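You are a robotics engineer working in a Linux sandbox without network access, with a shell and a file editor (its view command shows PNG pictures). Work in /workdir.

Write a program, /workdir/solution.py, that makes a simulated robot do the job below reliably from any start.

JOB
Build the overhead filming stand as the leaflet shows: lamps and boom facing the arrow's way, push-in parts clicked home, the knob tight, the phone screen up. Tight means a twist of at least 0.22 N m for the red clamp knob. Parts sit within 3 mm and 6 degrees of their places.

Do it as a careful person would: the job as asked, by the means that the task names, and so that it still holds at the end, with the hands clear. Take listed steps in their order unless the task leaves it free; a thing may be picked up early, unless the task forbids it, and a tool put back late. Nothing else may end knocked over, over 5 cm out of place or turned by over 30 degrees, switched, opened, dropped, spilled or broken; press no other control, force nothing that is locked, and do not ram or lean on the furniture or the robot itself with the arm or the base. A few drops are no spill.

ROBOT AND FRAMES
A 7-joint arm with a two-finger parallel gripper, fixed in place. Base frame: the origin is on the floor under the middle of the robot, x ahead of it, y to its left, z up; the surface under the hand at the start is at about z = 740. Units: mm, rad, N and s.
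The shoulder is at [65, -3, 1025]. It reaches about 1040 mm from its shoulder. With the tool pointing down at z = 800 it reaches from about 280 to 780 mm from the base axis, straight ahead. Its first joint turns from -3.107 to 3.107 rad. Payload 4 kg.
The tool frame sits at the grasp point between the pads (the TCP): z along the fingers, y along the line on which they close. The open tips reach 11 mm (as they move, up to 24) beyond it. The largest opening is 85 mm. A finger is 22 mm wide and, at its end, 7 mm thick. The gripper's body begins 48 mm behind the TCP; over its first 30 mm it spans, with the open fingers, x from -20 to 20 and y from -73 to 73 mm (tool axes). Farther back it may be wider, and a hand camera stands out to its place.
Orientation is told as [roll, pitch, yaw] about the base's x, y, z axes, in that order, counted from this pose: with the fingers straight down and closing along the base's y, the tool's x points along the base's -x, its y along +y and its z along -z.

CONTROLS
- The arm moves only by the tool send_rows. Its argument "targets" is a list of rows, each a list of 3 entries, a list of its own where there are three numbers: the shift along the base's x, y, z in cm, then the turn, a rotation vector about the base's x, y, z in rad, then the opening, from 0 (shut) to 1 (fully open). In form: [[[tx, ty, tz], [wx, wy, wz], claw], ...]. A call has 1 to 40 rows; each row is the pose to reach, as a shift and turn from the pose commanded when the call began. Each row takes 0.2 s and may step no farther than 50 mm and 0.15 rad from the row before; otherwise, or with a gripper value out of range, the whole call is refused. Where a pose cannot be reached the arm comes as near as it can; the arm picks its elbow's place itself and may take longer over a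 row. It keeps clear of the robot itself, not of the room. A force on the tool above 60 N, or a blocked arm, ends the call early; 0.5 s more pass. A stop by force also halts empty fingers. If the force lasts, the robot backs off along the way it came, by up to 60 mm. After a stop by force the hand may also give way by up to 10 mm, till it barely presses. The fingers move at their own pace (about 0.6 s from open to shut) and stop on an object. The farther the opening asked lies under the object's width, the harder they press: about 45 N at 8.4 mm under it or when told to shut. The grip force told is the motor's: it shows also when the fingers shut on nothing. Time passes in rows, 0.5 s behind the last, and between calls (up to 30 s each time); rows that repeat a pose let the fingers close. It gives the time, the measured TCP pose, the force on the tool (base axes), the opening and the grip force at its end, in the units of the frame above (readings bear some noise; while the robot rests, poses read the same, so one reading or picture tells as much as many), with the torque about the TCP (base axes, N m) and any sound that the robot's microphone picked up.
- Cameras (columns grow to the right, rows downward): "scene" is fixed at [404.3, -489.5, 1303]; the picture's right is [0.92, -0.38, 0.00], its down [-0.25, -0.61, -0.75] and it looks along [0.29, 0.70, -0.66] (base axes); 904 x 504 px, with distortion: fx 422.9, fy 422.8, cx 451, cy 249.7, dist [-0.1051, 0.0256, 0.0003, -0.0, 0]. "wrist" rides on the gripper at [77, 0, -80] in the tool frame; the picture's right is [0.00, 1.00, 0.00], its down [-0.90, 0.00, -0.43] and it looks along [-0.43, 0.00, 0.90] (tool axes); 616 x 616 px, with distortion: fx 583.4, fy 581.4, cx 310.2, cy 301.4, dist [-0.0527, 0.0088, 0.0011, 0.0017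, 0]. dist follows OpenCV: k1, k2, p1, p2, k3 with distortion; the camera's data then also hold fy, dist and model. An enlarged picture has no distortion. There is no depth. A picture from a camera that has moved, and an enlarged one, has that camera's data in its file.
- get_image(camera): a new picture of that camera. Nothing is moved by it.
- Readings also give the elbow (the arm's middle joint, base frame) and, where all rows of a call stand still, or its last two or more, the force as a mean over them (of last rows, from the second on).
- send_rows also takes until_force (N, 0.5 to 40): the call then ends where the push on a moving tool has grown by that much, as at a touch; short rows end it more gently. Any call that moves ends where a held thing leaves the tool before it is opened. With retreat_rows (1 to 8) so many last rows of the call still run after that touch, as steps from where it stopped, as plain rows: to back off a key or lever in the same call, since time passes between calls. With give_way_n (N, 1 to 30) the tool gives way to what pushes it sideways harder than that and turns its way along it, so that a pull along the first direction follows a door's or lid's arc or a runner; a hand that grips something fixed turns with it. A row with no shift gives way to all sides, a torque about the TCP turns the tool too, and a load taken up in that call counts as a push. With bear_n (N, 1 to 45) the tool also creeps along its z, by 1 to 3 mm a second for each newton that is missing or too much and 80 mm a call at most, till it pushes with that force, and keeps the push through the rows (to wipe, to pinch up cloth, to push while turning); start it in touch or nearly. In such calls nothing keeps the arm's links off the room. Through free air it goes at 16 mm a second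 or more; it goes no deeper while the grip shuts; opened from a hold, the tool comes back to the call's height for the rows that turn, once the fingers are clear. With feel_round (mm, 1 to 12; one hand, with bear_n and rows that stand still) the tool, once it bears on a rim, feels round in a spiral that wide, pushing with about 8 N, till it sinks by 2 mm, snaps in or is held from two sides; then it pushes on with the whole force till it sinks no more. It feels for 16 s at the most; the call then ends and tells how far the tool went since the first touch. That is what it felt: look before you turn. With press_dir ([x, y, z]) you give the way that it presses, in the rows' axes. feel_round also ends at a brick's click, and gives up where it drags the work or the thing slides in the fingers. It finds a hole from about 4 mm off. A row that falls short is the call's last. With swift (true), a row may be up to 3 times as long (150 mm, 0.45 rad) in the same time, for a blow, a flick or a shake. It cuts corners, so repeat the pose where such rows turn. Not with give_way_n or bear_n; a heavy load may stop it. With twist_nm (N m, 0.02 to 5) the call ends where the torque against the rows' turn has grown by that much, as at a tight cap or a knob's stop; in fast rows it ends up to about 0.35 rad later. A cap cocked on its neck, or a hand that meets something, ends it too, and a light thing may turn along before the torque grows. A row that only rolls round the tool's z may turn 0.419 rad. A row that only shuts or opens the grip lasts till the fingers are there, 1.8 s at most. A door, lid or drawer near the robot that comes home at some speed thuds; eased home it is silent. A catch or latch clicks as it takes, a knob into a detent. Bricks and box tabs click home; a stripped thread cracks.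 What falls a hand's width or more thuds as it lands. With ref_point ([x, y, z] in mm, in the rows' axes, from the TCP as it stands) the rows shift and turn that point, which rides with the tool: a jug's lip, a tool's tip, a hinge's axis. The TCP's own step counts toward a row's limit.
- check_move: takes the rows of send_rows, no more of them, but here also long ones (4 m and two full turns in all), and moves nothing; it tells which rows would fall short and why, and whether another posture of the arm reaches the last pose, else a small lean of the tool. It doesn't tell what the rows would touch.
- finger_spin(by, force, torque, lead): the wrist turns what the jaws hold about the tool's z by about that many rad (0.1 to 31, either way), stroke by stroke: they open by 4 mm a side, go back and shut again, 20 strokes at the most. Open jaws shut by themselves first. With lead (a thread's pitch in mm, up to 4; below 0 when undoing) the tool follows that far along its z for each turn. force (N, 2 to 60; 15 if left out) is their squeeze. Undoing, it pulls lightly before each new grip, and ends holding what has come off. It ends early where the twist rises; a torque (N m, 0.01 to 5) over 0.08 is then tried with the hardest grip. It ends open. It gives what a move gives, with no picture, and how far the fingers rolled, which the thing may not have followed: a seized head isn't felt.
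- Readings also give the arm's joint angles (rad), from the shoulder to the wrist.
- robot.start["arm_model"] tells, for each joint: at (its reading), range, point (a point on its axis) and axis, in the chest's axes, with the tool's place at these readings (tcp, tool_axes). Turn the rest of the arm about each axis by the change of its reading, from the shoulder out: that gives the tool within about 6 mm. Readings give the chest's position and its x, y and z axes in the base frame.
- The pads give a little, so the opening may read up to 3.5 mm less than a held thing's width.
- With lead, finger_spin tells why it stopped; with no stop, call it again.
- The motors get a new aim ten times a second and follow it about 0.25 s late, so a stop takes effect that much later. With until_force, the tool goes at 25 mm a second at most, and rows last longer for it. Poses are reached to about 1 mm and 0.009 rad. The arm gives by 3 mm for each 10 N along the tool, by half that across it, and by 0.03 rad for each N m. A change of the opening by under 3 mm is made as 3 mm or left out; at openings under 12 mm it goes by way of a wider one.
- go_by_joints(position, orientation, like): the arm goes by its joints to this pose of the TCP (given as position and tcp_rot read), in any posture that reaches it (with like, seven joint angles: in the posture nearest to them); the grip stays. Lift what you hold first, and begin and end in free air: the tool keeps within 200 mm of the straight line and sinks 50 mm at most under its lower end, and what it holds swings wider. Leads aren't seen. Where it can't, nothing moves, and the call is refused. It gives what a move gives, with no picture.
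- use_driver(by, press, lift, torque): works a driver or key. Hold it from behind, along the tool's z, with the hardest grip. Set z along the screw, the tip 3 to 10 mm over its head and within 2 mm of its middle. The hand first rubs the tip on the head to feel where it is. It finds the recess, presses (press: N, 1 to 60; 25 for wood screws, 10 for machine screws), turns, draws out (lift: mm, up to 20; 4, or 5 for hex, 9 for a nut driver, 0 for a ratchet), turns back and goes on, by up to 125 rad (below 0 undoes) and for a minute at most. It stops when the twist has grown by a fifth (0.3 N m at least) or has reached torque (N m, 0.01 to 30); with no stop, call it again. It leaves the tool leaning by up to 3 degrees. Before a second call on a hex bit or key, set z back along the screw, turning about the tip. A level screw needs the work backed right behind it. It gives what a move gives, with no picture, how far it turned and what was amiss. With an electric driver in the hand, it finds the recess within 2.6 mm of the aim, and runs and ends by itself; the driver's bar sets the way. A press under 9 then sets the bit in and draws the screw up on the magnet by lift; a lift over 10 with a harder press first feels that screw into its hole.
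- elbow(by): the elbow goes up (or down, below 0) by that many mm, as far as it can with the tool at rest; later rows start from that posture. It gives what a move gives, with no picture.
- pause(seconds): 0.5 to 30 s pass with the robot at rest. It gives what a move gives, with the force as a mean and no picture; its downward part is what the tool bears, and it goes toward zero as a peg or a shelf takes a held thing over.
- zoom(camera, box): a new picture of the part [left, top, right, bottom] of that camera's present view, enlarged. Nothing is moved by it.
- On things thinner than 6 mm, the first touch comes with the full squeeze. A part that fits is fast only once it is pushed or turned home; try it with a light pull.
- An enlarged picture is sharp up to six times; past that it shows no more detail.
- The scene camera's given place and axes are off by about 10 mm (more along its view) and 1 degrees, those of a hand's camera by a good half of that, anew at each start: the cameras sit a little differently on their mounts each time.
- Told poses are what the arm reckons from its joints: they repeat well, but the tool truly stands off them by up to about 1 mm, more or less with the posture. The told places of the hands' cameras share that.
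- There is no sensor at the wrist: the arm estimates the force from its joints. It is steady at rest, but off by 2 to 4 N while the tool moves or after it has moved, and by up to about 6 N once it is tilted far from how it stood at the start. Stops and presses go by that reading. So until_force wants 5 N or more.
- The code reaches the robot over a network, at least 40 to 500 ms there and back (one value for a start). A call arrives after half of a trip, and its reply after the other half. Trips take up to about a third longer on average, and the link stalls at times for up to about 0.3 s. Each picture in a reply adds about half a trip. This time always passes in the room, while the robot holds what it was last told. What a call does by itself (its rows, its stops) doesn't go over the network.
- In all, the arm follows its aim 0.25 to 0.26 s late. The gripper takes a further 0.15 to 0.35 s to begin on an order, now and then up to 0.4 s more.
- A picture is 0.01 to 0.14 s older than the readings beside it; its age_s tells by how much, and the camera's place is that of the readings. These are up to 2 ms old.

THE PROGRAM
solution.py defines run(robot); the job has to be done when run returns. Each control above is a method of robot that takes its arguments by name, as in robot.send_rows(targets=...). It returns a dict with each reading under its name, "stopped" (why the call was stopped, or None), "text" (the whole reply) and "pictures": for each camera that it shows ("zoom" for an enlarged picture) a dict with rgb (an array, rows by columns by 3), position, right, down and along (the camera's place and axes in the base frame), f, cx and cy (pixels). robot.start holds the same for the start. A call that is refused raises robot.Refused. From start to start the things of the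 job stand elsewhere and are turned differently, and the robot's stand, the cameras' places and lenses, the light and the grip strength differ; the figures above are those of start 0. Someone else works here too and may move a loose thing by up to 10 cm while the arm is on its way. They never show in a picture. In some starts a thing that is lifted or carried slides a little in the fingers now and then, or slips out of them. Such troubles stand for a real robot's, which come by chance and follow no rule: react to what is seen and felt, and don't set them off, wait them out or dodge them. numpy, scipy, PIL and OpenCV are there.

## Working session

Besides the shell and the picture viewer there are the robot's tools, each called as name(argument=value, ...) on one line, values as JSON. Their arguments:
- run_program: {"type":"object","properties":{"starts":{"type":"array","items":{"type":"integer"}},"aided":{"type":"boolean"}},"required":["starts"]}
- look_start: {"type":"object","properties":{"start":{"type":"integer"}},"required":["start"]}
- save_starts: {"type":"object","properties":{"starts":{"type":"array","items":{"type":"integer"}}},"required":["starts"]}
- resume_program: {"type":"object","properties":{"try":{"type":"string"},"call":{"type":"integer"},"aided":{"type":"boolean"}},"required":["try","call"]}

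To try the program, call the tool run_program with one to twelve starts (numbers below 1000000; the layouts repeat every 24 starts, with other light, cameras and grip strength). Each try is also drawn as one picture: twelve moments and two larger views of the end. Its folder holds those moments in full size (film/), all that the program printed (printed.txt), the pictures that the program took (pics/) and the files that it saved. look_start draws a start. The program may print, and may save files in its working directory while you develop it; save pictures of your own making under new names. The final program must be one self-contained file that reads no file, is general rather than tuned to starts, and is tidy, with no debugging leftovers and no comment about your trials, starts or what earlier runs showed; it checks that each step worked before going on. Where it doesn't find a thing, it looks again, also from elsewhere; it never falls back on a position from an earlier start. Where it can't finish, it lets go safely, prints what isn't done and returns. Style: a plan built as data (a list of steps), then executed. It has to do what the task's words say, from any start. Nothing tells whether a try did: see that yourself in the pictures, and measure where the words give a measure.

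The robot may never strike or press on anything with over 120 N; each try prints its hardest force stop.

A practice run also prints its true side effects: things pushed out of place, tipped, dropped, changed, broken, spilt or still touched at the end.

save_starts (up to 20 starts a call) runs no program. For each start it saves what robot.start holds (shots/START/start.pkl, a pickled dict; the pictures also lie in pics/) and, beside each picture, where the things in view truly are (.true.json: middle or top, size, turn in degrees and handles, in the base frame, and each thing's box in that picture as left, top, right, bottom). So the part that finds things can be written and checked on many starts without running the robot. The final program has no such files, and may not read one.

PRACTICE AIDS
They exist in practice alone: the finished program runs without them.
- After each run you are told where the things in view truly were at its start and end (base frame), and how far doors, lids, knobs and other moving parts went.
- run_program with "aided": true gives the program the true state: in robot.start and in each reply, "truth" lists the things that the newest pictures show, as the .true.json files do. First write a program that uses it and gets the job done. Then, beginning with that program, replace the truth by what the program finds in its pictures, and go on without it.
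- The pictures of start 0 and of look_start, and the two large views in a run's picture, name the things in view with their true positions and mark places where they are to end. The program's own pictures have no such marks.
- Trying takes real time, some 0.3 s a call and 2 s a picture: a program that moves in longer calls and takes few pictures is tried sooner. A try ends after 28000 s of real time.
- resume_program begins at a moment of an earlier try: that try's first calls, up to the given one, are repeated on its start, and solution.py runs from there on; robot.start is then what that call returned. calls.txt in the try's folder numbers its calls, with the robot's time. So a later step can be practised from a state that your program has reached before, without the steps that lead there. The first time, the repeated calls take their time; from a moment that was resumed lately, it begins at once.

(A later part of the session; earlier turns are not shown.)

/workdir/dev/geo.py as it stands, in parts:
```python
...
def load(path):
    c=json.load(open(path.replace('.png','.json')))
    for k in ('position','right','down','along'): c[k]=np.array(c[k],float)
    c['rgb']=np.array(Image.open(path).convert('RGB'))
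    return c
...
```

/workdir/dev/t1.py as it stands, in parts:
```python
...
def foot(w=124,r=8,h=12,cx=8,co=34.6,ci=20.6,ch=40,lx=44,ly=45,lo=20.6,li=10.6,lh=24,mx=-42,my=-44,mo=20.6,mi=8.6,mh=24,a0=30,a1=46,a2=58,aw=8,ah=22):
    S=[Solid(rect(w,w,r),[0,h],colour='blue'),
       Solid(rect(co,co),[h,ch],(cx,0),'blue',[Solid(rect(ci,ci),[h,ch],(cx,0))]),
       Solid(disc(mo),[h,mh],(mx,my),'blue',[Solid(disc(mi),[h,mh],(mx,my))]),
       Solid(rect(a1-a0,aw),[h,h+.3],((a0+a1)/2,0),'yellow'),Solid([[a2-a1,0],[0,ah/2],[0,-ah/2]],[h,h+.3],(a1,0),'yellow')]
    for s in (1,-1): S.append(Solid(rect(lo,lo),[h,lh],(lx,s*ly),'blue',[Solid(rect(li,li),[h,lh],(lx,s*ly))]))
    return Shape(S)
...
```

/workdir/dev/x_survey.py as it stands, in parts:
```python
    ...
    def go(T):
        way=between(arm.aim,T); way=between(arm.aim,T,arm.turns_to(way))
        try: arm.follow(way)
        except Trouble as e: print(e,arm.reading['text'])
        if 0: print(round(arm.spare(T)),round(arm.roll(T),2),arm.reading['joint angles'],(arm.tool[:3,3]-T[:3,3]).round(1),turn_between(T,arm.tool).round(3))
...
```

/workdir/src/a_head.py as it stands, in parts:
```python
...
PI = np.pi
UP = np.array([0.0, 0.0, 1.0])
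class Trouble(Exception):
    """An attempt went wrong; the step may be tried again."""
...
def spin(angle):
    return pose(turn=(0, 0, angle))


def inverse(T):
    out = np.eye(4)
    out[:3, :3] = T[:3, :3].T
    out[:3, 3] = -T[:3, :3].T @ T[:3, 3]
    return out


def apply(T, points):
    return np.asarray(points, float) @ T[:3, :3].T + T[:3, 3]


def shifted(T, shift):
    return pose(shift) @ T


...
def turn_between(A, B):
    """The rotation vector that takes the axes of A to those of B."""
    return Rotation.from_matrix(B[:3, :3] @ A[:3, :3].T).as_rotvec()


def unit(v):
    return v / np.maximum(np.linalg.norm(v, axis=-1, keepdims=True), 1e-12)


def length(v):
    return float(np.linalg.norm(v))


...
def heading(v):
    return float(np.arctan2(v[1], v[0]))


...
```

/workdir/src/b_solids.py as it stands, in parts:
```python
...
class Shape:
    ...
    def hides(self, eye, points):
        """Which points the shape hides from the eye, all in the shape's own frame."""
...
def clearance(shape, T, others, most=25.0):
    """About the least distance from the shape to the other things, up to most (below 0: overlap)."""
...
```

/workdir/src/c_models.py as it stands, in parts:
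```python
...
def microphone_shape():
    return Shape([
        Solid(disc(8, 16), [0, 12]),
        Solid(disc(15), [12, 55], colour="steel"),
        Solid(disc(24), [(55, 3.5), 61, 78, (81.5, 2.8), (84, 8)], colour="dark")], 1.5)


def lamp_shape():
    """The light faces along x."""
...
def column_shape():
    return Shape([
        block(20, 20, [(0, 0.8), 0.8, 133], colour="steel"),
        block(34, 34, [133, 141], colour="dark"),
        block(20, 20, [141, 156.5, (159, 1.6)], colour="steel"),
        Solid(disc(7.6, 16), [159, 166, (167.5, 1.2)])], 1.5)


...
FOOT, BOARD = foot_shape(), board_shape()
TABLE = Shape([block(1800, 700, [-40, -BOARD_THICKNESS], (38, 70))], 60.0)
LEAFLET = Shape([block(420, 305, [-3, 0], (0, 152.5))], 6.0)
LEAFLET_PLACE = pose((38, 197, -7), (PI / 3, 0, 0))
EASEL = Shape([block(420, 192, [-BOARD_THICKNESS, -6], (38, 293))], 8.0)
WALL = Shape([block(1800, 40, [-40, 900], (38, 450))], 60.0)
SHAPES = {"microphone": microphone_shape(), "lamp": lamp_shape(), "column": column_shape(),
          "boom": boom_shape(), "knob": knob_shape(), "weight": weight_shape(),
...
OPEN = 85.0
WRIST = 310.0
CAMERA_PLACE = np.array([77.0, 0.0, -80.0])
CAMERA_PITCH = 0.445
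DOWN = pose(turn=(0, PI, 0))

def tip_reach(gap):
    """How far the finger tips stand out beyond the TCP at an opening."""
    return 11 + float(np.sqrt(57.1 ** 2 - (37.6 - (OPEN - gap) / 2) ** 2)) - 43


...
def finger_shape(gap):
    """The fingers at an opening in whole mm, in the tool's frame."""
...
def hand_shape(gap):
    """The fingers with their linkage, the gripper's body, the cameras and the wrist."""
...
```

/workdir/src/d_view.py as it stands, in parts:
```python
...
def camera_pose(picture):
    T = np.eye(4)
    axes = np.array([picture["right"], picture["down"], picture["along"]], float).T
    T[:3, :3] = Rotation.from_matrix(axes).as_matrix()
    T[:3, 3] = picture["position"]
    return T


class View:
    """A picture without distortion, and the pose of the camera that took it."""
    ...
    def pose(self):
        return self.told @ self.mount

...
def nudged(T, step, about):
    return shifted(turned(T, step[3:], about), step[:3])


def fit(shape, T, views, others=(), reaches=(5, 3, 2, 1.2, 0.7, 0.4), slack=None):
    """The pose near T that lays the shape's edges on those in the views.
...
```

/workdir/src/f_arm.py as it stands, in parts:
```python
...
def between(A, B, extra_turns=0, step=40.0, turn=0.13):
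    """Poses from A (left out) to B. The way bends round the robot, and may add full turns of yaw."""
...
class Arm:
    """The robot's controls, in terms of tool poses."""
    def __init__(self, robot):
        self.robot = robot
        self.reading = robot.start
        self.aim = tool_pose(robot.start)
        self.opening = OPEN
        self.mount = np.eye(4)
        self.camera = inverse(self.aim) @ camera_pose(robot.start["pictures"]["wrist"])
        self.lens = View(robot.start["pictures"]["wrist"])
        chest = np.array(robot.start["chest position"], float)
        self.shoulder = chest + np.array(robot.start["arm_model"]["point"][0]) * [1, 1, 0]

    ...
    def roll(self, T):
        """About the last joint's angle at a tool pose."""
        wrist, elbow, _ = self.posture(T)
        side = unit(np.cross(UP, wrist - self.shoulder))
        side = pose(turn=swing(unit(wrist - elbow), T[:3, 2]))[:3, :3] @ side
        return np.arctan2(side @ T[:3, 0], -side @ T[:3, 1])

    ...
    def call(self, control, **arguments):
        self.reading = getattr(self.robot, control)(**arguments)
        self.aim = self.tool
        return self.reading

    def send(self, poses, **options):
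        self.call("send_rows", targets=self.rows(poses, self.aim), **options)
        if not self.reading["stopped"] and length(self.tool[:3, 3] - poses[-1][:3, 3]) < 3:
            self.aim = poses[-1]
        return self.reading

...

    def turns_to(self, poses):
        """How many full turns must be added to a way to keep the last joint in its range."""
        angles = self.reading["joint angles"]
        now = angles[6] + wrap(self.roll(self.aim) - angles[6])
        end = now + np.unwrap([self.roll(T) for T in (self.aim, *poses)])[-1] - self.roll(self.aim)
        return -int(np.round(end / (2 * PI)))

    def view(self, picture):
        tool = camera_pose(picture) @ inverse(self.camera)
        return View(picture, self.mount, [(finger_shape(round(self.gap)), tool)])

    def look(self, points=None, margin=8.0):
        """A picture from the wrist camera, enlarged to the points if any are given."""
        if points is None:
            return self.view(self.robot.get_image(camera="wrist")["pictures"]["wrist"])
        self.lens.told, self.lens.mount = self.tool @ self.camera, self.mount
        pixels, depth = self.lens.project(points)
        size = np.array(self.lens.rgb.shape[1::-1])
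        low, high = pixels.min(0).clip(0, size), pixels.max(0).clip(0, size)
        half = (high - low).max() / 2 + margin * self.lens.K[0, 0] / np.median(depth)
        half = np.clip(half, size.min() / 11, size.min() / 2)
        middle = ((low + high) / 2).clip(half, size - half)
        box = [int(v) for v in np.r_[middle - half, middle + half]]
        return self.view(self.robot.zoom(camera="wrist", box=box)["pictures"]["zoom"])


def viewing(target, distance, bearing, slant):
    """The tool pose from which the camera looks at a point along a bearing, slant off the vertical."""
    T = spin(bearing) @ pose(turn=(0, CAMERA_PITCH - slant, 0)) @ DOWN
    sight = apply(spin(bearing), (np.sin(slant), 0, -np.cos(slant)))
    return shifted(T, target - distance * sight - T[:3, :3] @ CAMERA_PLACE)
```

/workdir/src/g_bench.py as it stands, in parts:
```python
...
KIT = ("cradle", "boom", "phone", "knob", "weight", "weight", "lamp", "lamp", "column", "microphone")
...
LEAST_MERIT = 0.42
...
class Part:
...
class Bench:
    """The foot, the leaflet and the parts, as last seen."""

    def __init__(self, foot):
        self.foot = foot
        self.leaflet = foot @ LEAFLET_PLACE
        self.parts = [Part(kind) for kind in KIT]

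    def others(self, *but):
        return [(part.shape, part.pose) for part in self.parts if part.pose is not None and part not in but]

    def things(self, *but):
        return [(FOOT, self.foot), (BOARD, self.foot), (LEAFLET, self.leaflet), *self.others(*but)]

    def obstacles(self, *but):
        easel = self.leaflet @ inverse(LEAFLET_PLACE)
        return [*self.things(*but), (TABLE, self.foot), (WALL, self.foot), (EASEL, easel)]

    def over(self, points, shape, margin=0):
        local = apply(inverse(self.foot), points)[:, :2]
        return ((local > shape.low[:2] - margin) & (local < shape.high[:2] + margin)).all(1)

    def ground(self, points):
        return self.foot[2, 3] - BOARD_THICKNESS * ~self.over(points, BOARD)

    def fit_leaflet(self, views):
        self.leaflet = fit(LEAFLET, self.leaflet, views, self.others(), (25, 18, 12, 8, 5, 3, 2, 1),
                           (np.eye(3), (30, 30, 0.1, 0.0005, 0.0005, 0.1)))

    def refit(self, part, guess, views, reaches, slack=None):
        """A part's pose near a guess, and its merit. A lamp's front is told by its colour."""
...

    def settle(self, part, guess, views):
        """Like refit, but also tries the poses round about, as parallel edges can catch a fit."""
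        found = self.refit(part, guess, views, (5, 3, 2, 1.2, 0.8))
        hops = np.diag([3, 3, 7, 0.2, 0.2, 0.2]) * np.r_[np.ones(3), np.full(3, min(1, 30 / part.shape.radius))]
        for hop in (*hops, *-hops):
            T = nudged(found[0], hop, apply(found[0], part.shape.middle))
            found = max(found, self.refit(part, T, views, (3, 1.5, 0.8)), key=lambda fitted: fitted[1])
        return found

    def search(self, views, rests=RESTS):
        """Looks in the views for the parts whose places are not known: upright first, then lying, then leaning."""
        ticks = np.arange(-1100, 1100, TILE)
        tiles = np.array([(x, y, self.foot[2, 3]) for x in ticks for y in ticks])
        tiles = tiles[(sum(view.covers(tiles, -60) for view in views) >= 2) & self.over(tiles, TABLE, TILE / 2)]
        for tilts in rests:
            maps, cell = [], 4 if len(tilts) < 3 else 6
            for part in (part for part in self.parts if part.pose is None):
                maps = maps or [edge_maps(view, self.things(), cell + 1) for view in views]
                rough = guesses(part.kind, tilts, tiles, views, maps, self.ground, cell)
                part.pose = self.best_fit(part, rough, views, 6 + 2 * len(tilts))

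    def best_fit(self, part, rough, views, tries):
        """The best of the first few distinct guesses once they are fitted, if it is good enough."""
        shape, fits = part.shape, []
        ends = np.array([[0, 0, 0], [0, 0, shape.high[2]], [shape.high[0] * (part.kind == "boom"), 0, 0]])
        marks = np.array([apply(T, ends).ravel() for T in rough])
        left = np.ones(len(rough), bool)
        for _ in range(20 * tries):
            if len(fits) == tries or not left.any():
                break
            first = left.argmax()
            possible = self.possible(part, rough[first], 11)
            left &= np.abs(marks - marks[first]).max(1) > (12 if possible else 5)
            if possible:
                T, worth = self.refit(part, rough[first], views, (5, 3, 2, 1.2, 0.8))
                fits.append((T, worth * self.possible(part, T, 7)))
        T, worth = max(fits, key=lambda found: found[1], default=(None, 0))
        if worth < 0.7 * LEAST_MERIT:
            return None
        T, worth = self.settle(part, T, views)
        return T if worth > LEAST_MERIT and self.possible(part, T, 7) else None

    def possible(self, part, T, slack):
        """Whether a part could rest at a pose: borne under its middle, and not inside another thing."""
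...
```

```bash
cd /workdir; python3 - <<'EOF'
p='/workdir/src/c_models.py'; s=open(p).read()
s=s.replace('''SHAPES = {"microphone": microphone_shape(), "lamp": lamp_shape(), "column": column_shape(),''','''SHAPES = {"foot": FOOT, "microphone": microphone_shape(), "lamp": lamp_shape(), "column": column_shape(),''')
open(p,'w').write(s)
p='/workdir/src/g_bench.py'; s=open(p).read()
old=s[s.index('    def __init__(self, foot):'):s.index('    def over(')]
new='''    def __init__(self, foot):
        self.board = foot
        self.leaflet = foot @ LEAFLET_PLACE
        self.parts = [Part("foot", foot, True), *(Part(kind) for kind in KIT)]

    def others(self, *but):
        return [(part.shape, part.pose) for part in self.parts if part.pose is not None and part not in but]

    def things(self, *but):
        return [(BOARD, self.board), (LEAFLET, self.leaflet), *self.others(*but)]

    def obstacles(self, *but):
        easel = self.leaflet @ inverse(LEAFLET_PLACE)
        return [*self.things(*but), (TABLE, self.board), (WALL, self.board), (EASEL, easel)]

    def loose(self, *but):
        """The things that a touch could knock over or push away."""
        loose = [(part.shape, part.pose) for part in self.parts
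                 if part.pose is not None and not part.fitted and part not in but]
        return [(LEAFLET, self.leaflet), *loose]

    def missing(self):
        return [part for part in self.parts if part.pose is None]

'''
s=s.replace(old,new).replace("inverse(self.foot)","inverse(self.board)").replace("self.foot[2, 3]","self.board[2, 3]")
s=s.replace("for part in (part for part in self.parts if part.pose is None):","for part in self.missing():")
old=s[s.index('    def settle('):s.index('    def search(')]
new='''    def settle(self, part, guess, views):
        """Like refit for a part at rest, but also tries the poses round about, as parallel edges can catch a fit."""
        def fitted(T, reaches):
            T, worth = self.refit(part, T, views, reaches)
            return T, worth * self.possible(part, T, 7)

        best = fitted(guess, (5, 3, 2, 1.2, 0.8))
        hops = np.diag([3, 3, 7, 0.2, 0.2, 0.2]) * np.r_[np.ones(3), np.full(3, min(1, 30 / part.shape.radius))]
        for hop in (*hops, *-hops):
            T = nudged(best[0], hop, apply(best[0], part.shape.middle))
            best = max(best, fitted(T, (3, 1.5, 0.8)), key=lambda found: found[1])
        return best

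'''
s=s.replace(old,new).replace("return T if worth > LEAST_MERIT and self.possible(part, T, 7) else None","return T if worth > LEAST_MERIT else None")
open(p,'w').write(s)

p='/workdir/src/f_arm.py'; s=open(p).read()
s=s.replace('''        self.camera = inverse(self.aim) @ camera_pose(robot.start["pictures"]["wrist"])
''','')
s=s.replace('''        tool = camera_pose(picture) @ inverse(self.camera)
        return View(picture, self.mount, [(finger_shape(round(self.gap)), tool)])
''','''        """A picture from the wrist camera. Its pose tells the tool's more finely than the readings do."""
        self.aim = camera_pose(picture) @ inverse(CAMERA)
        return View(picture, self.mount, [(finger_shape(round(self.gap)), self.aim)])
''')
s=s.replace("self.tool @ self.camera, self.mount","self.aim @ CAMERA, self.mount")
s=s.replace("T[:3, :3] @ CAMERA_PLACE)","T[:3, :3] @ CAMERA[:3, 3])")
s=s.replace('''        self.reading = getattr(self.robot, control)(**arguments)
        self.aim = self.tool
''','''        self.reading = getattr(self.robot, control)(**arguments)
        self.aim = self.tool
''')
s=s.replace('''    def turns_to(''','''    def line(self, goal, step=20.0, **options):
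        """Moves straight to a pose, and gives the reason if it is stopped."""
        poses = between(self.aim, goal, step=step, turn=0.08)
        return self.send([*poses, goal], **options)["stopped"]

    def grip(self, opening):
        self.opening = min(opening, OPEN)
        self.send([self.aim] * 2)

    def turns_to(''')
open(p,'w').write(s)
p='/workdir/src/c_models.py'; s=open(p).read()
s=s.replace('''CAMERA_PLACE = np.array([77.0, 0.0, -80.0])
CAMERA_PITCH = 0.445
''','''CAMERA_PITCH = 0.4448
CAMERA = pose((77, 0, -80.9), (0, -CAMERA_PITCH, 0)) @ spin(PI / 2)
''')
open(p,'w').write(s)
EOF
cat > src/h_plan.py <<'EOF'


# ---------------------------------------------------------------- choosing grasps and ways

def round_about(count, first=0.0):
    return tuple(first + 2 * PI * k / count for k in range(count))


@dataclass(frozen=True)
class Hold:
    """A way to take a part: the pads close on width mm at centre, with their tips bite mm beyond it.

    The tool may stand at one of the yaws, lean about the line of closing by up to
    most_tilt, and stay higher by one of the rises.
    """
    centre: tuple
    width: float
    bite: float
    yaws: tuple
    most_tilt: float = 0.0
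    rises: tuple = (0,)
    cost: float = 0.0

    def grip(self, yaw, tilt):
        """The tool's pose in the part's frame."""
        return (pose(self.centre) @ spin(yaw) @ pose(turn=(0, tilt, 0)) @ DOWN
                @ pose((0, 0, self.bite - tip_reach(self.width))))


LENGTHWISE, CROSSWISE = round_about(2), round_about(2, PI / 2)
HOLDS = {
    "microphone": [Hold((0, 0, 70), 24, 10, round_about(24), 1.8, (0, 4, 7))],
    "lamp": [Hold((0, 0, 78), 36, 10, LENGTHWISE, 1.8, (0, 4, 7)),
             Hold((0, 0, 78), 22.4, 10, CROSSWISE, 1.8, (0, 4, 7))],
    "column": [Hold((0, 0, 137), 34, 12, round_about(4), 1.8, (0, 4))],
    "boom": [Hold((0, 0, 10), 32, 7, LENGTHWISE, 0.5, (0, 3))],
    "knob": [Hold((0, 0, 8), 40.6, 5.5, round_about(12, PI / 12))],
    "weight": [Hold((0, 0, 7), 38, 4.5, round_about(24), 0.0, (0, 2))],
    "cradle": [Hold((0, 0, 14.5), 40, 6, CROSSWISE, 0.0, (0, 2.5))],
    "phone": [Hold((0, 0, 4), 58, 6.5, CROSSWISE, 0.0, (0, 2.5))],
}
BACK_OFF, LIFT, HOVER = 65.0, 30.0, 40.0


@dataclass
class Grasp:
    """The tool's pose in a part's frame, the openings to go with it, and where the part is to go."""
    hold: Hold
    grip: np.ndarray
    opening: float = OPEN
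    seat: np.ndarray = None
    cost: float = 0.0


def backed(T, by):
    return T @ pose((0, 0, -by))


def shortfall(value, wanted):
    """A cost that is 0 from the wanted value up, 1 at nothing, and without end below."""
    return np.inf if value < 0 else max(0.0, 1 - value / wanted) ** 2


class Planner:
    """Finds tool poses that the arm reaches and that keep the hand clear."""

    def __init__(self, arm, bench):
        self.arm, self.bench = arm, bench

    def strain(self, poses):
        """The cost of being near the end of the arm's reach or of the wrist's turn."""
        spare = min(self.arm.spare(T) for T in poses)
        return shortfall(spare, 20) + 0.3 * shortfall(PI - abs(self.arm.roll(poses[0])), 0.3)

    def crowding(self, poses, gap, part):
        """The cost of the hand's nearness to things other than the part."""
        hand = hand_shape(round(gap))
        fixed = min(clearance(hand, T, self.bench.obstacles(part), 2) for T in poses)
        if fixed < 0.5:
            return np.inf
        return 2 * shortfall(min(clearance(hand, T, self.bench.loose(part), 18) for T in poses) - 2, 16)

    def candidates(self, part):
        rise = part.pose[2, :3]
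        for hold in HOLDS[part.kind]:
            tilts = np.arange(-20, 21) * 0.09
            for yaw, tilt, up in itertools.product(hold.yaws, tilts[np.abs(tilts) <= hold.most_tilt], hold.rises):
                grip = hold.grip(yaw, tilt)
                grip = shifted(grip, up * (rise - (rise @ grip[:3, 1]) * grip[:3, 1]))
                tool = part.pose @ grip
                if tool[2, 2] < -0.25:
                    head_in_view = 0.3 < -tilt < 1.1
                    cost = hold.cost + abs(tilt) + 0.3 * (1 + tool[2, 2]) + 0.06 * up + 0.3 * head_in_view
                    yield Grasp(hold, grip, cost=cost + self.strain([tool, backed(tool, BACK_OFF), shifted(tool, LIFT * UP)]))

    def taking(self, part, grasp):
        """The cost of the room at the part, with the best opening for it."""
        tool, best = part.pose @ grasp.grip, (np.inf, OPEN)
        way = [backed(tool, back) for back in np.linspace(0, BACK_OFF, 4)]
        for side, cost in ((10, 0.0), (6, 0.15), (3.5, 0.5)):
            gap = min(OPEN, grasp.hold.width + 2 * side)
            if cost < best[0] and all(clearance(hand_shape(round(gap)), T, [(part.shape, part.pose)], 3) > 2.5 for T in way):
                best = min(best, (cost + self.crowding(way, gap, part), gap))
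        return best[0] + self.crowding([tool, shifted(tool, LIFT * UP)], grasp.hold.width, part), best[1]

    def placing(self, part, grasp, seats, depth, sink):
        """The cost of the best of the seats for a grasp, and that seat."""
        ways = [[shifted(seat @ grasp.grip, up * UP) for up in (sink, depth + HOVER)] for seat in seats]
        ways = [[*way, backed(way[0], BACK_OFF)] for way in ways]
        strains = [self.strain(way) + 0.01 * length(turn_between(part.pose, seat)) for way, seat in zip(ways, seats)]
        best = np.inf, None
        for k in np.argsort(strains):
            if strains[k] < best[0]:
                cost = strains[k] + self.crowding(ways[k], grasp.hold.width + 10, part)
                cost += self.crowding(ways[k][:1], grasp.hold.width, part)
                best = (cost, seats[k]) if cost < best[0] else best
        return best

    def grasp(self, part, seats, depth, sink=0.0):
        """The best grasp that takes the part where it is and brings it to one of the seats, or None."""
        best = Grasp(None, None, cost=np.inf)
        for grasp in sorted(self.candidates(part), key=lambda grasp: grasp.cost):
            if grasp.cost >= best.cost:
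                break
            cost, grasp.opening = self.taking(part, grasp)
            grasp.cost += cost
            if grasp.cost < best.cost:
                cost, grasp.seat = self.placing(part, grasp, seats, depth, sink)
                grasp.cost += cost
                best = grasp if grasp.cost < best.cost else best
        return best if best.hold else None

    def vantage(self, target, distance, aside, slant, but=None):
        """A pose with a free view of the target, as near as may be to the wanted bearing and slant."""
        changes = itertools.product(np.arange(-8, 9) * 0.25, np.arange(-8, 8) * 0.08, (0, 50))
        for turn, tip, farther in sorted(changes, key=lambda c: abs(c[0]) + 2.5 * abs(c[1]) + c[2] / 150):
            T = viewing(target, distance + farther, heading(target) + aside + turn, slant + tip)
            if self.arm.spare(T) > 10 and clearance(hand_shape(round(OPEN)), T, self.bench.obstacles(), 35) >= 35:
                eye = apply(T, CAMERA[:3, 3])
                above = target + 25 * unit(eye - target)
                if not any(shape.hides(apply(inverse(U), eye), apply(inverse(U), [above]))[0]
                           for shape, U in self.bench.things(but) if but):
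                    return T
        raise Trouble("no place to look from")

    def raised(self, T, height):
        """T at a height, drawn in or out as far as the arm's reach asks."""
        out = unit(T[:3, 3] * [1, 1, 0])
        poses = (shifted(T, max(0, height - T[2, 3]) * UP + by * out) for by in sorted(range(-300, 200, 15), key=abs))
        return next((U for U in poses if self.arm.spare(U) > min(8, self.arm.spare(T) - 1)), None)

    def route(self, goal, part=None, grip=None):
        """Poses that take the hand, and the part in it, to the goal: up, across and down."""
        start, hand = self.arm.aim, hand_shape(round(self.arm.gap))
        obstacles = self.bench.obstacles(part)

        def room(T):
            held = clearance(part.shape, T @ inverse(grip), obstacles) if part else 25
            return min(held, clearance(hand, T, obstacles))

        best = np.inf, None
        lowest = max(start[2, 3], goal[2, 3])
        for height in (0, *np.arange(lowest, max(lowest + 1, 1260), 40)):
            a, b = self.raised(start, height), self.raised(goal, height)
            if a is None or b is None or height / 2000 > best[0]:
                continue
            up, down = between(start, a, step=30), between(b, goal, step=30)
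            across = between(a, b, self.arm.turns_to([*up, *between(a, b), *down]))
            poses = [*up, *across, b, *down]
            if min(self.arm.spare(T) for T in poses) > -3:
                cost = max(height, lowest) / 2000 + 2 * shortfall(min(room(T) for T in across), 25)
                cost += shortfall(min(room(T) for T in (*up, *down)), 12)
                best = (cost, poses) if cost < best[0] else best
        if best[1] is None:
            raise Trouble("no free way")
        return best[1]
EOF
cat > dev/t13.py <<'EOF'
exec(open('/workdir/dev/lib.py').read())
import time
C=pickle.load(open('dev/calib.pkl','rb'))
class R:
    def __init__(s,n): s.start=pickle.load(open(f'shots/{n}/start.pkl','rb'))
SEATS=[('microphone',(-40,-43,13),12,0),('lamp',(44,45,13),12,0),('lamp',(44,-45,13),12,0),('column',(8,0,12),28,0),('boom',(8,0,153),18,0),('knob',(8,0,173),6.5,0),('weight',(-60,0,173),34,0),('weight',(-60,0,187),20,0),('cradle',(112,0,161),12,4.5),('phone',(112,0,178),6.5,0)]
for s in map(int,sys.argv[1:]):
    F,m,L=C[s]; b=Bench(F); b.leaflet=L; arm=Arm(R(s)); pl=Planner(arm,b)
    for p,(k,T) in zip(b.parts[1:],pickle.load(open(f'dev/bench{s}.pkl','rb'))[-10:]): p.pose=T
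    print('start',s)
    for kind,at,depth,sink in SEATS:
        t=time.time(); res=[]
        for p in b.parts:
            if p.kind==kind and not p.fitted and p.pose is not None:
                seats=[F@pose(at)@spin(a) for a in round_about(FOLDS[kind] or 12)]
                res.append((p,pl.grasp(p,seats,depth,sink)))
        if not res: print('  ',kind,'missing'); continue
        p,g=min(res,key=lambda r:r[1].cost if r[1] else 99)
        if g is None: print('  ',kind,'NO GRASP',round(time.time()-t,1)); p.pose=F@pose(at); p.fitted=True; continue
        t1=time.time()-t
        arm.aim=shifted(p.pose@g.grip,LIFT*UP); arm.reading=dict(arm.reading,finger_gap=g.hold.width); arm.reading['joint angles']=[0]*6+[arm.roll(arm.aim)]
        try: w=pl.route(shifted(g.seat@g.grip,(depth+HOVER)*UP),p,g.grip); r=f'{len(w)} rows top {max(T[2,3] for T in w):.0f}'
        except Trouble as e: r=str(e)
        print('   %-10s cost %s tilt %3.0f w %.0f open %.0f  %.1fs %.1fs %s'%(kind,[round(x[1].cost,2) if x[1] else None for x in res],np.degrees(np.arccos(-g.grip[2,2])),g.hold.width,g.opening,t1,time.time()-t-t1,r))
        p.pose=g.seat; p.fitted=True
EOF
export OMP_NUM_THREADS=1 OPENBLAS_NUM_THREADS=1; timeout 550 python3 -u dev/t13.py 0 1 2 3 4 5 > /tmp/a.txt 2>&1 & timeout 550 python3 -u dev/t13.py 6 7 8 9 10 11 > /tmp/b.txt 2>&1; wait; cat /tmp/a.txt /tmp/b.txt | sed 's/np.float64//g'
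```

```text
start 0
   microphone cost [(0.44)] tilt  21 w 24 open 44  7.8s 0.1s 9 rows top 899
   lamp       cost [(0.5), None] tilt  26 w 22 open 42  2.4s 0.2s 21 rows top 947
   lamp NO GRASP 2.0
   column     cost [(0.01)] tilt   0 w 34 open 54  0.1s 0.1s 11 rows top 1019
   boom       cost [(0.1)] tilt   0 w 32 open 52  0.1s 0.2s 32 rows top 988
   knob       cost [(0.0)] tilt   0 w 41 open 61  0.3s 0.1s 21 rows top 1035
   weight     cost [(0.0), (0.0)] tilt   0 w 38 open 58  1.1s 0.1s 13 rows top 1023
   weight     cost [(0.0)] tilt   0 w 38 open 58  0.4s 0.1s 17 rows top 1023
   cradle     cost [(0.16)] tilt   0 w 40 open 60  0.1s 0.1s 15 rows top 997
   phone      cost [(0.0)] tilt   0 w 58 open 78  0.1s 0.1s 18 rows top 992
start 1
   microphone cost [(0.09)] tilt   5 w 24 open 44  0.8s 0.0s 8 rows top 899
   lamp       cost [None, (1.07)] tilt  36 w 36 open 56  2.7s 0.4s 42 rows top 983
   lamp       cost [(0.2)] tilt  10 w 36 open 56  0.1s 0.1s 17 rows top 906
   column     cost [(0.0)] tilt   0 w 34 open 54  0.1s 0.1s 12 rows top 1058
   boom       cost [(0.04)] tilt   0 w 32 open 52  0.0s 0.2s 35 rows top 987
   knob       cost [(0.0)] tilt   0 w 41 open 61  0.2s 0.1s 19 rows top 1034
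   weight     cost [(0.0), (0.0)] tilt   0 w 38 open 58  0.6s 0.0s 15 rows top 1022
   weight     cost [(0.0)] tilt   0 w 38 open 58  0.3s 0.0s 16 rows top 1022
   cradle NO GRASP 0.1
   phone      cost [(0.0)] tilt   0 w 58 open 78  0.0s 0.1s 17 rows top 991
start 2
   microphone cost [(0.0)] tilt   0 w 24 open 44  0.8s 0.0s 7 rows top 899
   lamp       cost [(0.3), (0.11)] tilt   5 w 36 open 56  0.2s 0.1s 20 rows top 906
   lamp       cost [(0.3)] tilt  15 w 22 open 42  0.1s 0.1s 23 rows top 907
   column missing
   boom       cost [(0.0)] tilt   0 w 32 open 52  0.0s 0.1s 14 rows top 987
   knob       cost [(0.0)] tilt   0 w 41 open 61  0.2s 0.1s 21 rows top 1034
   weight NO GRASP 5.0
   weight NO GRASP 2.5
   cradle     cost [(0.0)] tilt   0 w 40 open 60  0.0s 0.0s 12 rows top 994
   phone      cost [(0.0)] tilt   0 w 58 open 78  0.0s 0.1s 18 rows top 991
start 3
   microphone cost [(0.0)] tilt   0 w 24 open 44  1.1s 0.0s 7 rows top 900
   lamp       cost [(0.5), (0.1)] tilt   5 w 36 open 56  0.2s 0.2s 21 rows top 1027
   lamp       cost [(0.5)] tilt  26 w 36 open 56  0.1s 0.2s 27 rows top 946
   column     cost [(0.09)] tilt   5 w 34 open 54  0.1s 0.0s 11 rows top 1019
   boom       cost [(0.11)] tilt   0 w 32 open 52  0.1s 0.0s 15 rows top 989
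   knob       cost [(0.0)] tilt   0 w 41 open 61  0.1s 0.1s 23 rows top 1035
   weight     cost [None, (0.03)] tilt   0 w 38 open 58  3.2s 0.1s 14 rows top 1023
   weight NO GRASP 2.9
   cradle NO GRASP 0.0
   phone      cost [(0.0)] tilt   0 w 58 open 78  0.0s 0.1s 17 rows top 992
start 4
   microphone cost [(0.0)] tilt   0 w 24 open 44  1.0s 0.1s 9 rows top 899
   lamp       cost [(0.02), (0.21)] tilt   0 w 36 open 56  0.3s 0.3s 28 rows top 1026
   lamp       cost [(0.21)] tilt  10 w 36 open 56  0.1s 0.2s 24 rows top 946
   column     cost [(0.01)] tilt   0 w 34 open 54  0.1s 0.1s 11 rows top 1019
   boom       cost [(0.01)] tilt   0 w 32 open 52  0.0s 0.1s 20 rows top 988
   knob       cost [(0.0)] tilt   0 w 41 open 61  0.2s 0.1s 21 rows top 1035
   weight     cost [None, (0.0)] tilt   0 w 38 open 58  2.6s 0.0s 13 rows top 1023
   weight NO GRASP 2.3
   cradle     cost [(0.16)] tilt   0 w 40 open 60  0.0s 0.1s 20 rows top 997
   phone      cost [(0.0)] tilt   0 w 58 open 78  0.0s 0.1s 18 rows top 992
start 5
   microphone cost [(0.09)] tilt   5 w 24 open 44  0.6s 0.2s 24 rows top 1058
   lamp       cost [(0.29), None] tilt  15 w 36 open 56  4.0s 0.1s 13 rows top 905
   lamp       cost [(0.29)] tilt  15 w 22 open 42  0.1s 0.1s 17 rows top 906
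   column     cost [(0.0)] tilt   0 w 34 open 54  0.1s 0.1s 12 rows top 1058
   boom NO GRASP 1.6
   knob       cost [(0.0)] tilt   0 w 41 open 61  0.2s 0.0s 16 rows top 994
   weight     cost [(0.0), (0.0)] tilt   0 w 38 open 58  0.8s 0.0s 14 rows top 1022
   weight     cost [(0.0)] tilt   0 w 38 open 58  0.3s 0.1s 22 rows top 1022
   cradle     cost [(0.01)] tilt   0 w 40 open 60  0.1s 0.3s 38 rows top 1233
   phone      cost [(0.0)] tilt   0 w 58 open 78  0.0s 0.1s 17 rows top 990
start 6
   microphone cost [(0.09)] tilt   5 w 24 open 44  1.7s 0.2s 19 rows top 1060
   lamp       cost [(0.2), (0.95)] tilt  10 w 22 open 42  2.5s 0.1s 19 rows top 947
   lamp       cost [(0.22)] tilt  10 w 22 open 42  0.1s 0.5s 42 rows top 1068
   column     cost [(0.0)] tilt   0 w 34 open 54  0.1s 0.1s 9 rows top 1019
   boom       cost [(0.66)] tilt  26 w 32 open 52  1.6s 0.2s 12 rows top 989
   knob       cost [(0.0)] tilt   0 w 41 open 61  0.3s 0.1s 21 rows top 1035
   weight     cost [(0.0), (0.02)] tilt   0 w 38 open 58  1.0s 0.1s 17 rows top 1023
   weight     cost [(0.02)] tilt   0 w 38 open 58  0.5s 0.1s 15 rows top 1023
   cradle     cost [(0.02)] tilt   0 w 40 open 60  0.1s 0.1s 16 rows top 994
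   phone      cost [(0.0)] tilt   0 w 58 open 78  0.1s 0.1s 18 rows top 992
start 7
   microphone cost [(0.0)] tilt   0 w 24 open 44  0.9s 0.1s 9 rows top 899
   lamp       cost [(0.11), (0.2)] tilt   5 w 36 open 56  0.4s 0.3s 26 rows top 1066
   lamp       cost [(0.2)] tilt   5 w 36 open 56  0.2s 0.6s 50 rows top 1066
   column     cost [(0.0)] tilt   0 w 34 open 54  0.1s 0.1s 11 rows top 1019
   boom       cost [(0.0)] tilt   0 w 32 open 52  0.0s 0.1s 19 rows top 988
   knob       cost [(0.0)] tilt   0 w 41 open 61  0.2s 0.1s 25 rows top 1035
   weight     cost [(0.0), (0.0)] tilt   0 w 38 open 58  1.1s 0.1s 17 rows top 1023
   weight     cost [(0.0)] tilt   0 w 38 open 58  0.7s 0.1s 14 rows top 1023
   cradle     cost [(0.16)] tilt   0 w 40 open 60  0.1s 0.1s 15 rows top 997
   phone      cost [(0.0)] tilt   0 w 58 open 78  0.0s 0.1s 18 rows top 992
start 8
   microphone cost [(0.48)] tilt  26 w 24 open 44  7.6s 0.1s 10 rows top 898
   lamp       cost [(0.07), (2.33)] tilt   0 w 36 open 56  7.3s 0.5s 49 rows top 1066
   lamp       cost [(2.2)] tilt  57 w 36 open 48  5.1s 0.4s 28 rows top 1061
   column     cost [(0.0)] tilt   0 w 34 open 54  0.1s 0.1s 13 rows top 1019
   boom       cost [(0.0)] tilt   0 w 32 open 52  0.0s 0.0s 15 rows top 988
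   knob       cost [(0.0)] tilt   0 w 41 open 61  0.2s 0.1s 21 rows top 1035
   weight     cost [(0.12), (0.12)] tilt   0 w 38 open 58  2.5s 0.0s 12 rows top 1025
   weight     cost [(0.12)] tilt   0 w 38 open 58  0.5s 0.1s 18 rows top 1025
   cradle     cost [(0.16)] tilt   0 w 40 open 60  0.1s 0.1s 17 rows top 997
   phone NO GRASP 0.1
start 9
   microphone cost [(0.02)] tilt   0 w 24 open 44  0.8s 0.0s 10 rows top 900
   lamp       cost [None, (1.07)] tilt  41 w 36 open 56  3.5s 0.3s 35 rows top 983
   lamp       cost [(1.58)] tilt  62 w 36 open 56  1.6s 0.4s 48 rows top 940
   column     cost [(0.0)] tilt   0 w 34 open 54  0.1s 0.1s 13 rows top 1059
   boom       cost [(0.0)] tilt   0 w 32 open 52  0.0s 0.1s 19 rows top 988
   knob NO GRASP 0.0
   weight     cost [(0.12), (0.0)] tilt   0 w 38 open 58  1.0s 0.0s 15 rows top 1023
   weight     cost [(0.12)] tilt   0 w 38 open 58  0.5s 0.0s 15 rows top 1025
   cradle     cost [(0.16)] tilt   0 w 40 open 60  0.1s 0.1s 18 rows top 997
   phone      cost [(0.0)] tilt   0 w 58 open 78  0.0s 0.1s 18 rows top 992
start 10
   microphone cost [(0.48)] tilt  26 w 24 open 44  8.3s 0.0s 9 rows top 898
   lamp       cost [(0.94), (4.1)] tilt  41 w 22 open 42  10.0s 0.2s 22 rows top 1024
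   lamp       cost [(0.65)] tilt  31 w 36 open 56  1.1s 0.4s 39 rows top 1064
   column     cost [(0.02)] tilt   0 w 34 open 54  0.1s 0.1s 13 rows top 1019
   boom       cost [(0.03)] tilt   0 w 32 open 52  0.0s 0.2s 32 rows top 988
   knob       cost [(0.0)] tilt   0 w 41 open 61  0.2s 0.1s 20 rows top 1035
   weight     cost [(0.0), (0.01)] tilt   0 w 38 open 58  0.7s 0.1s 23 rows top 1022
   weight     cost [(0.01)] tilt   0 w 38 open 58  0.3s 0.0s 15 rows top 1022
   cradle NO GRASP 0.2
   phone      cost [(0.0)] tilt   0 w 58 open 78  0.0s 0.1s 18 rows top 992
start 11
   microphone cost [(1.24)] tilt  26 w 24 open 44  27.5s 0.2s 11 rows top 938
   lamp       cost [(0.31), (0.45)] tilt  15 w 36 open 56  0.8s 0.3s 30 rows top 946
   lamp       cost [(0.14)] tilt   5 w 22 open 42  0.1s 0.2s 32 rows top 908
   column     cost [(0.0)] tilt   0 w 34 open 54  0.1s 0.1s 12 rows top 1059
   boom       cost [(0.0)] tilt   0 w 32 open 52  0.0s 0.1s 19 rows top 988
   knob       cost [(0.0)] tilt   0 w 41 open 61  0.2s 0.1s 25 rows top 1035
   weight     cost [(0.0), (0.0)] tilt   0 w 38 open 58  1.0s 0.0s 14 rows top 1023
   weight     cost [(0.0)] tilt   0 w 38 open 58  0.5s 0.1s 14 rows top 1023
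   cradle     cost [(0.0)] tilt   0 w 40 open 60  0.0s 0.0s 13 rows top 995
   phone      cost [(0.0)] tilt   0 w 58 open 78  0.0s 0.1s 18 rows top 992
```

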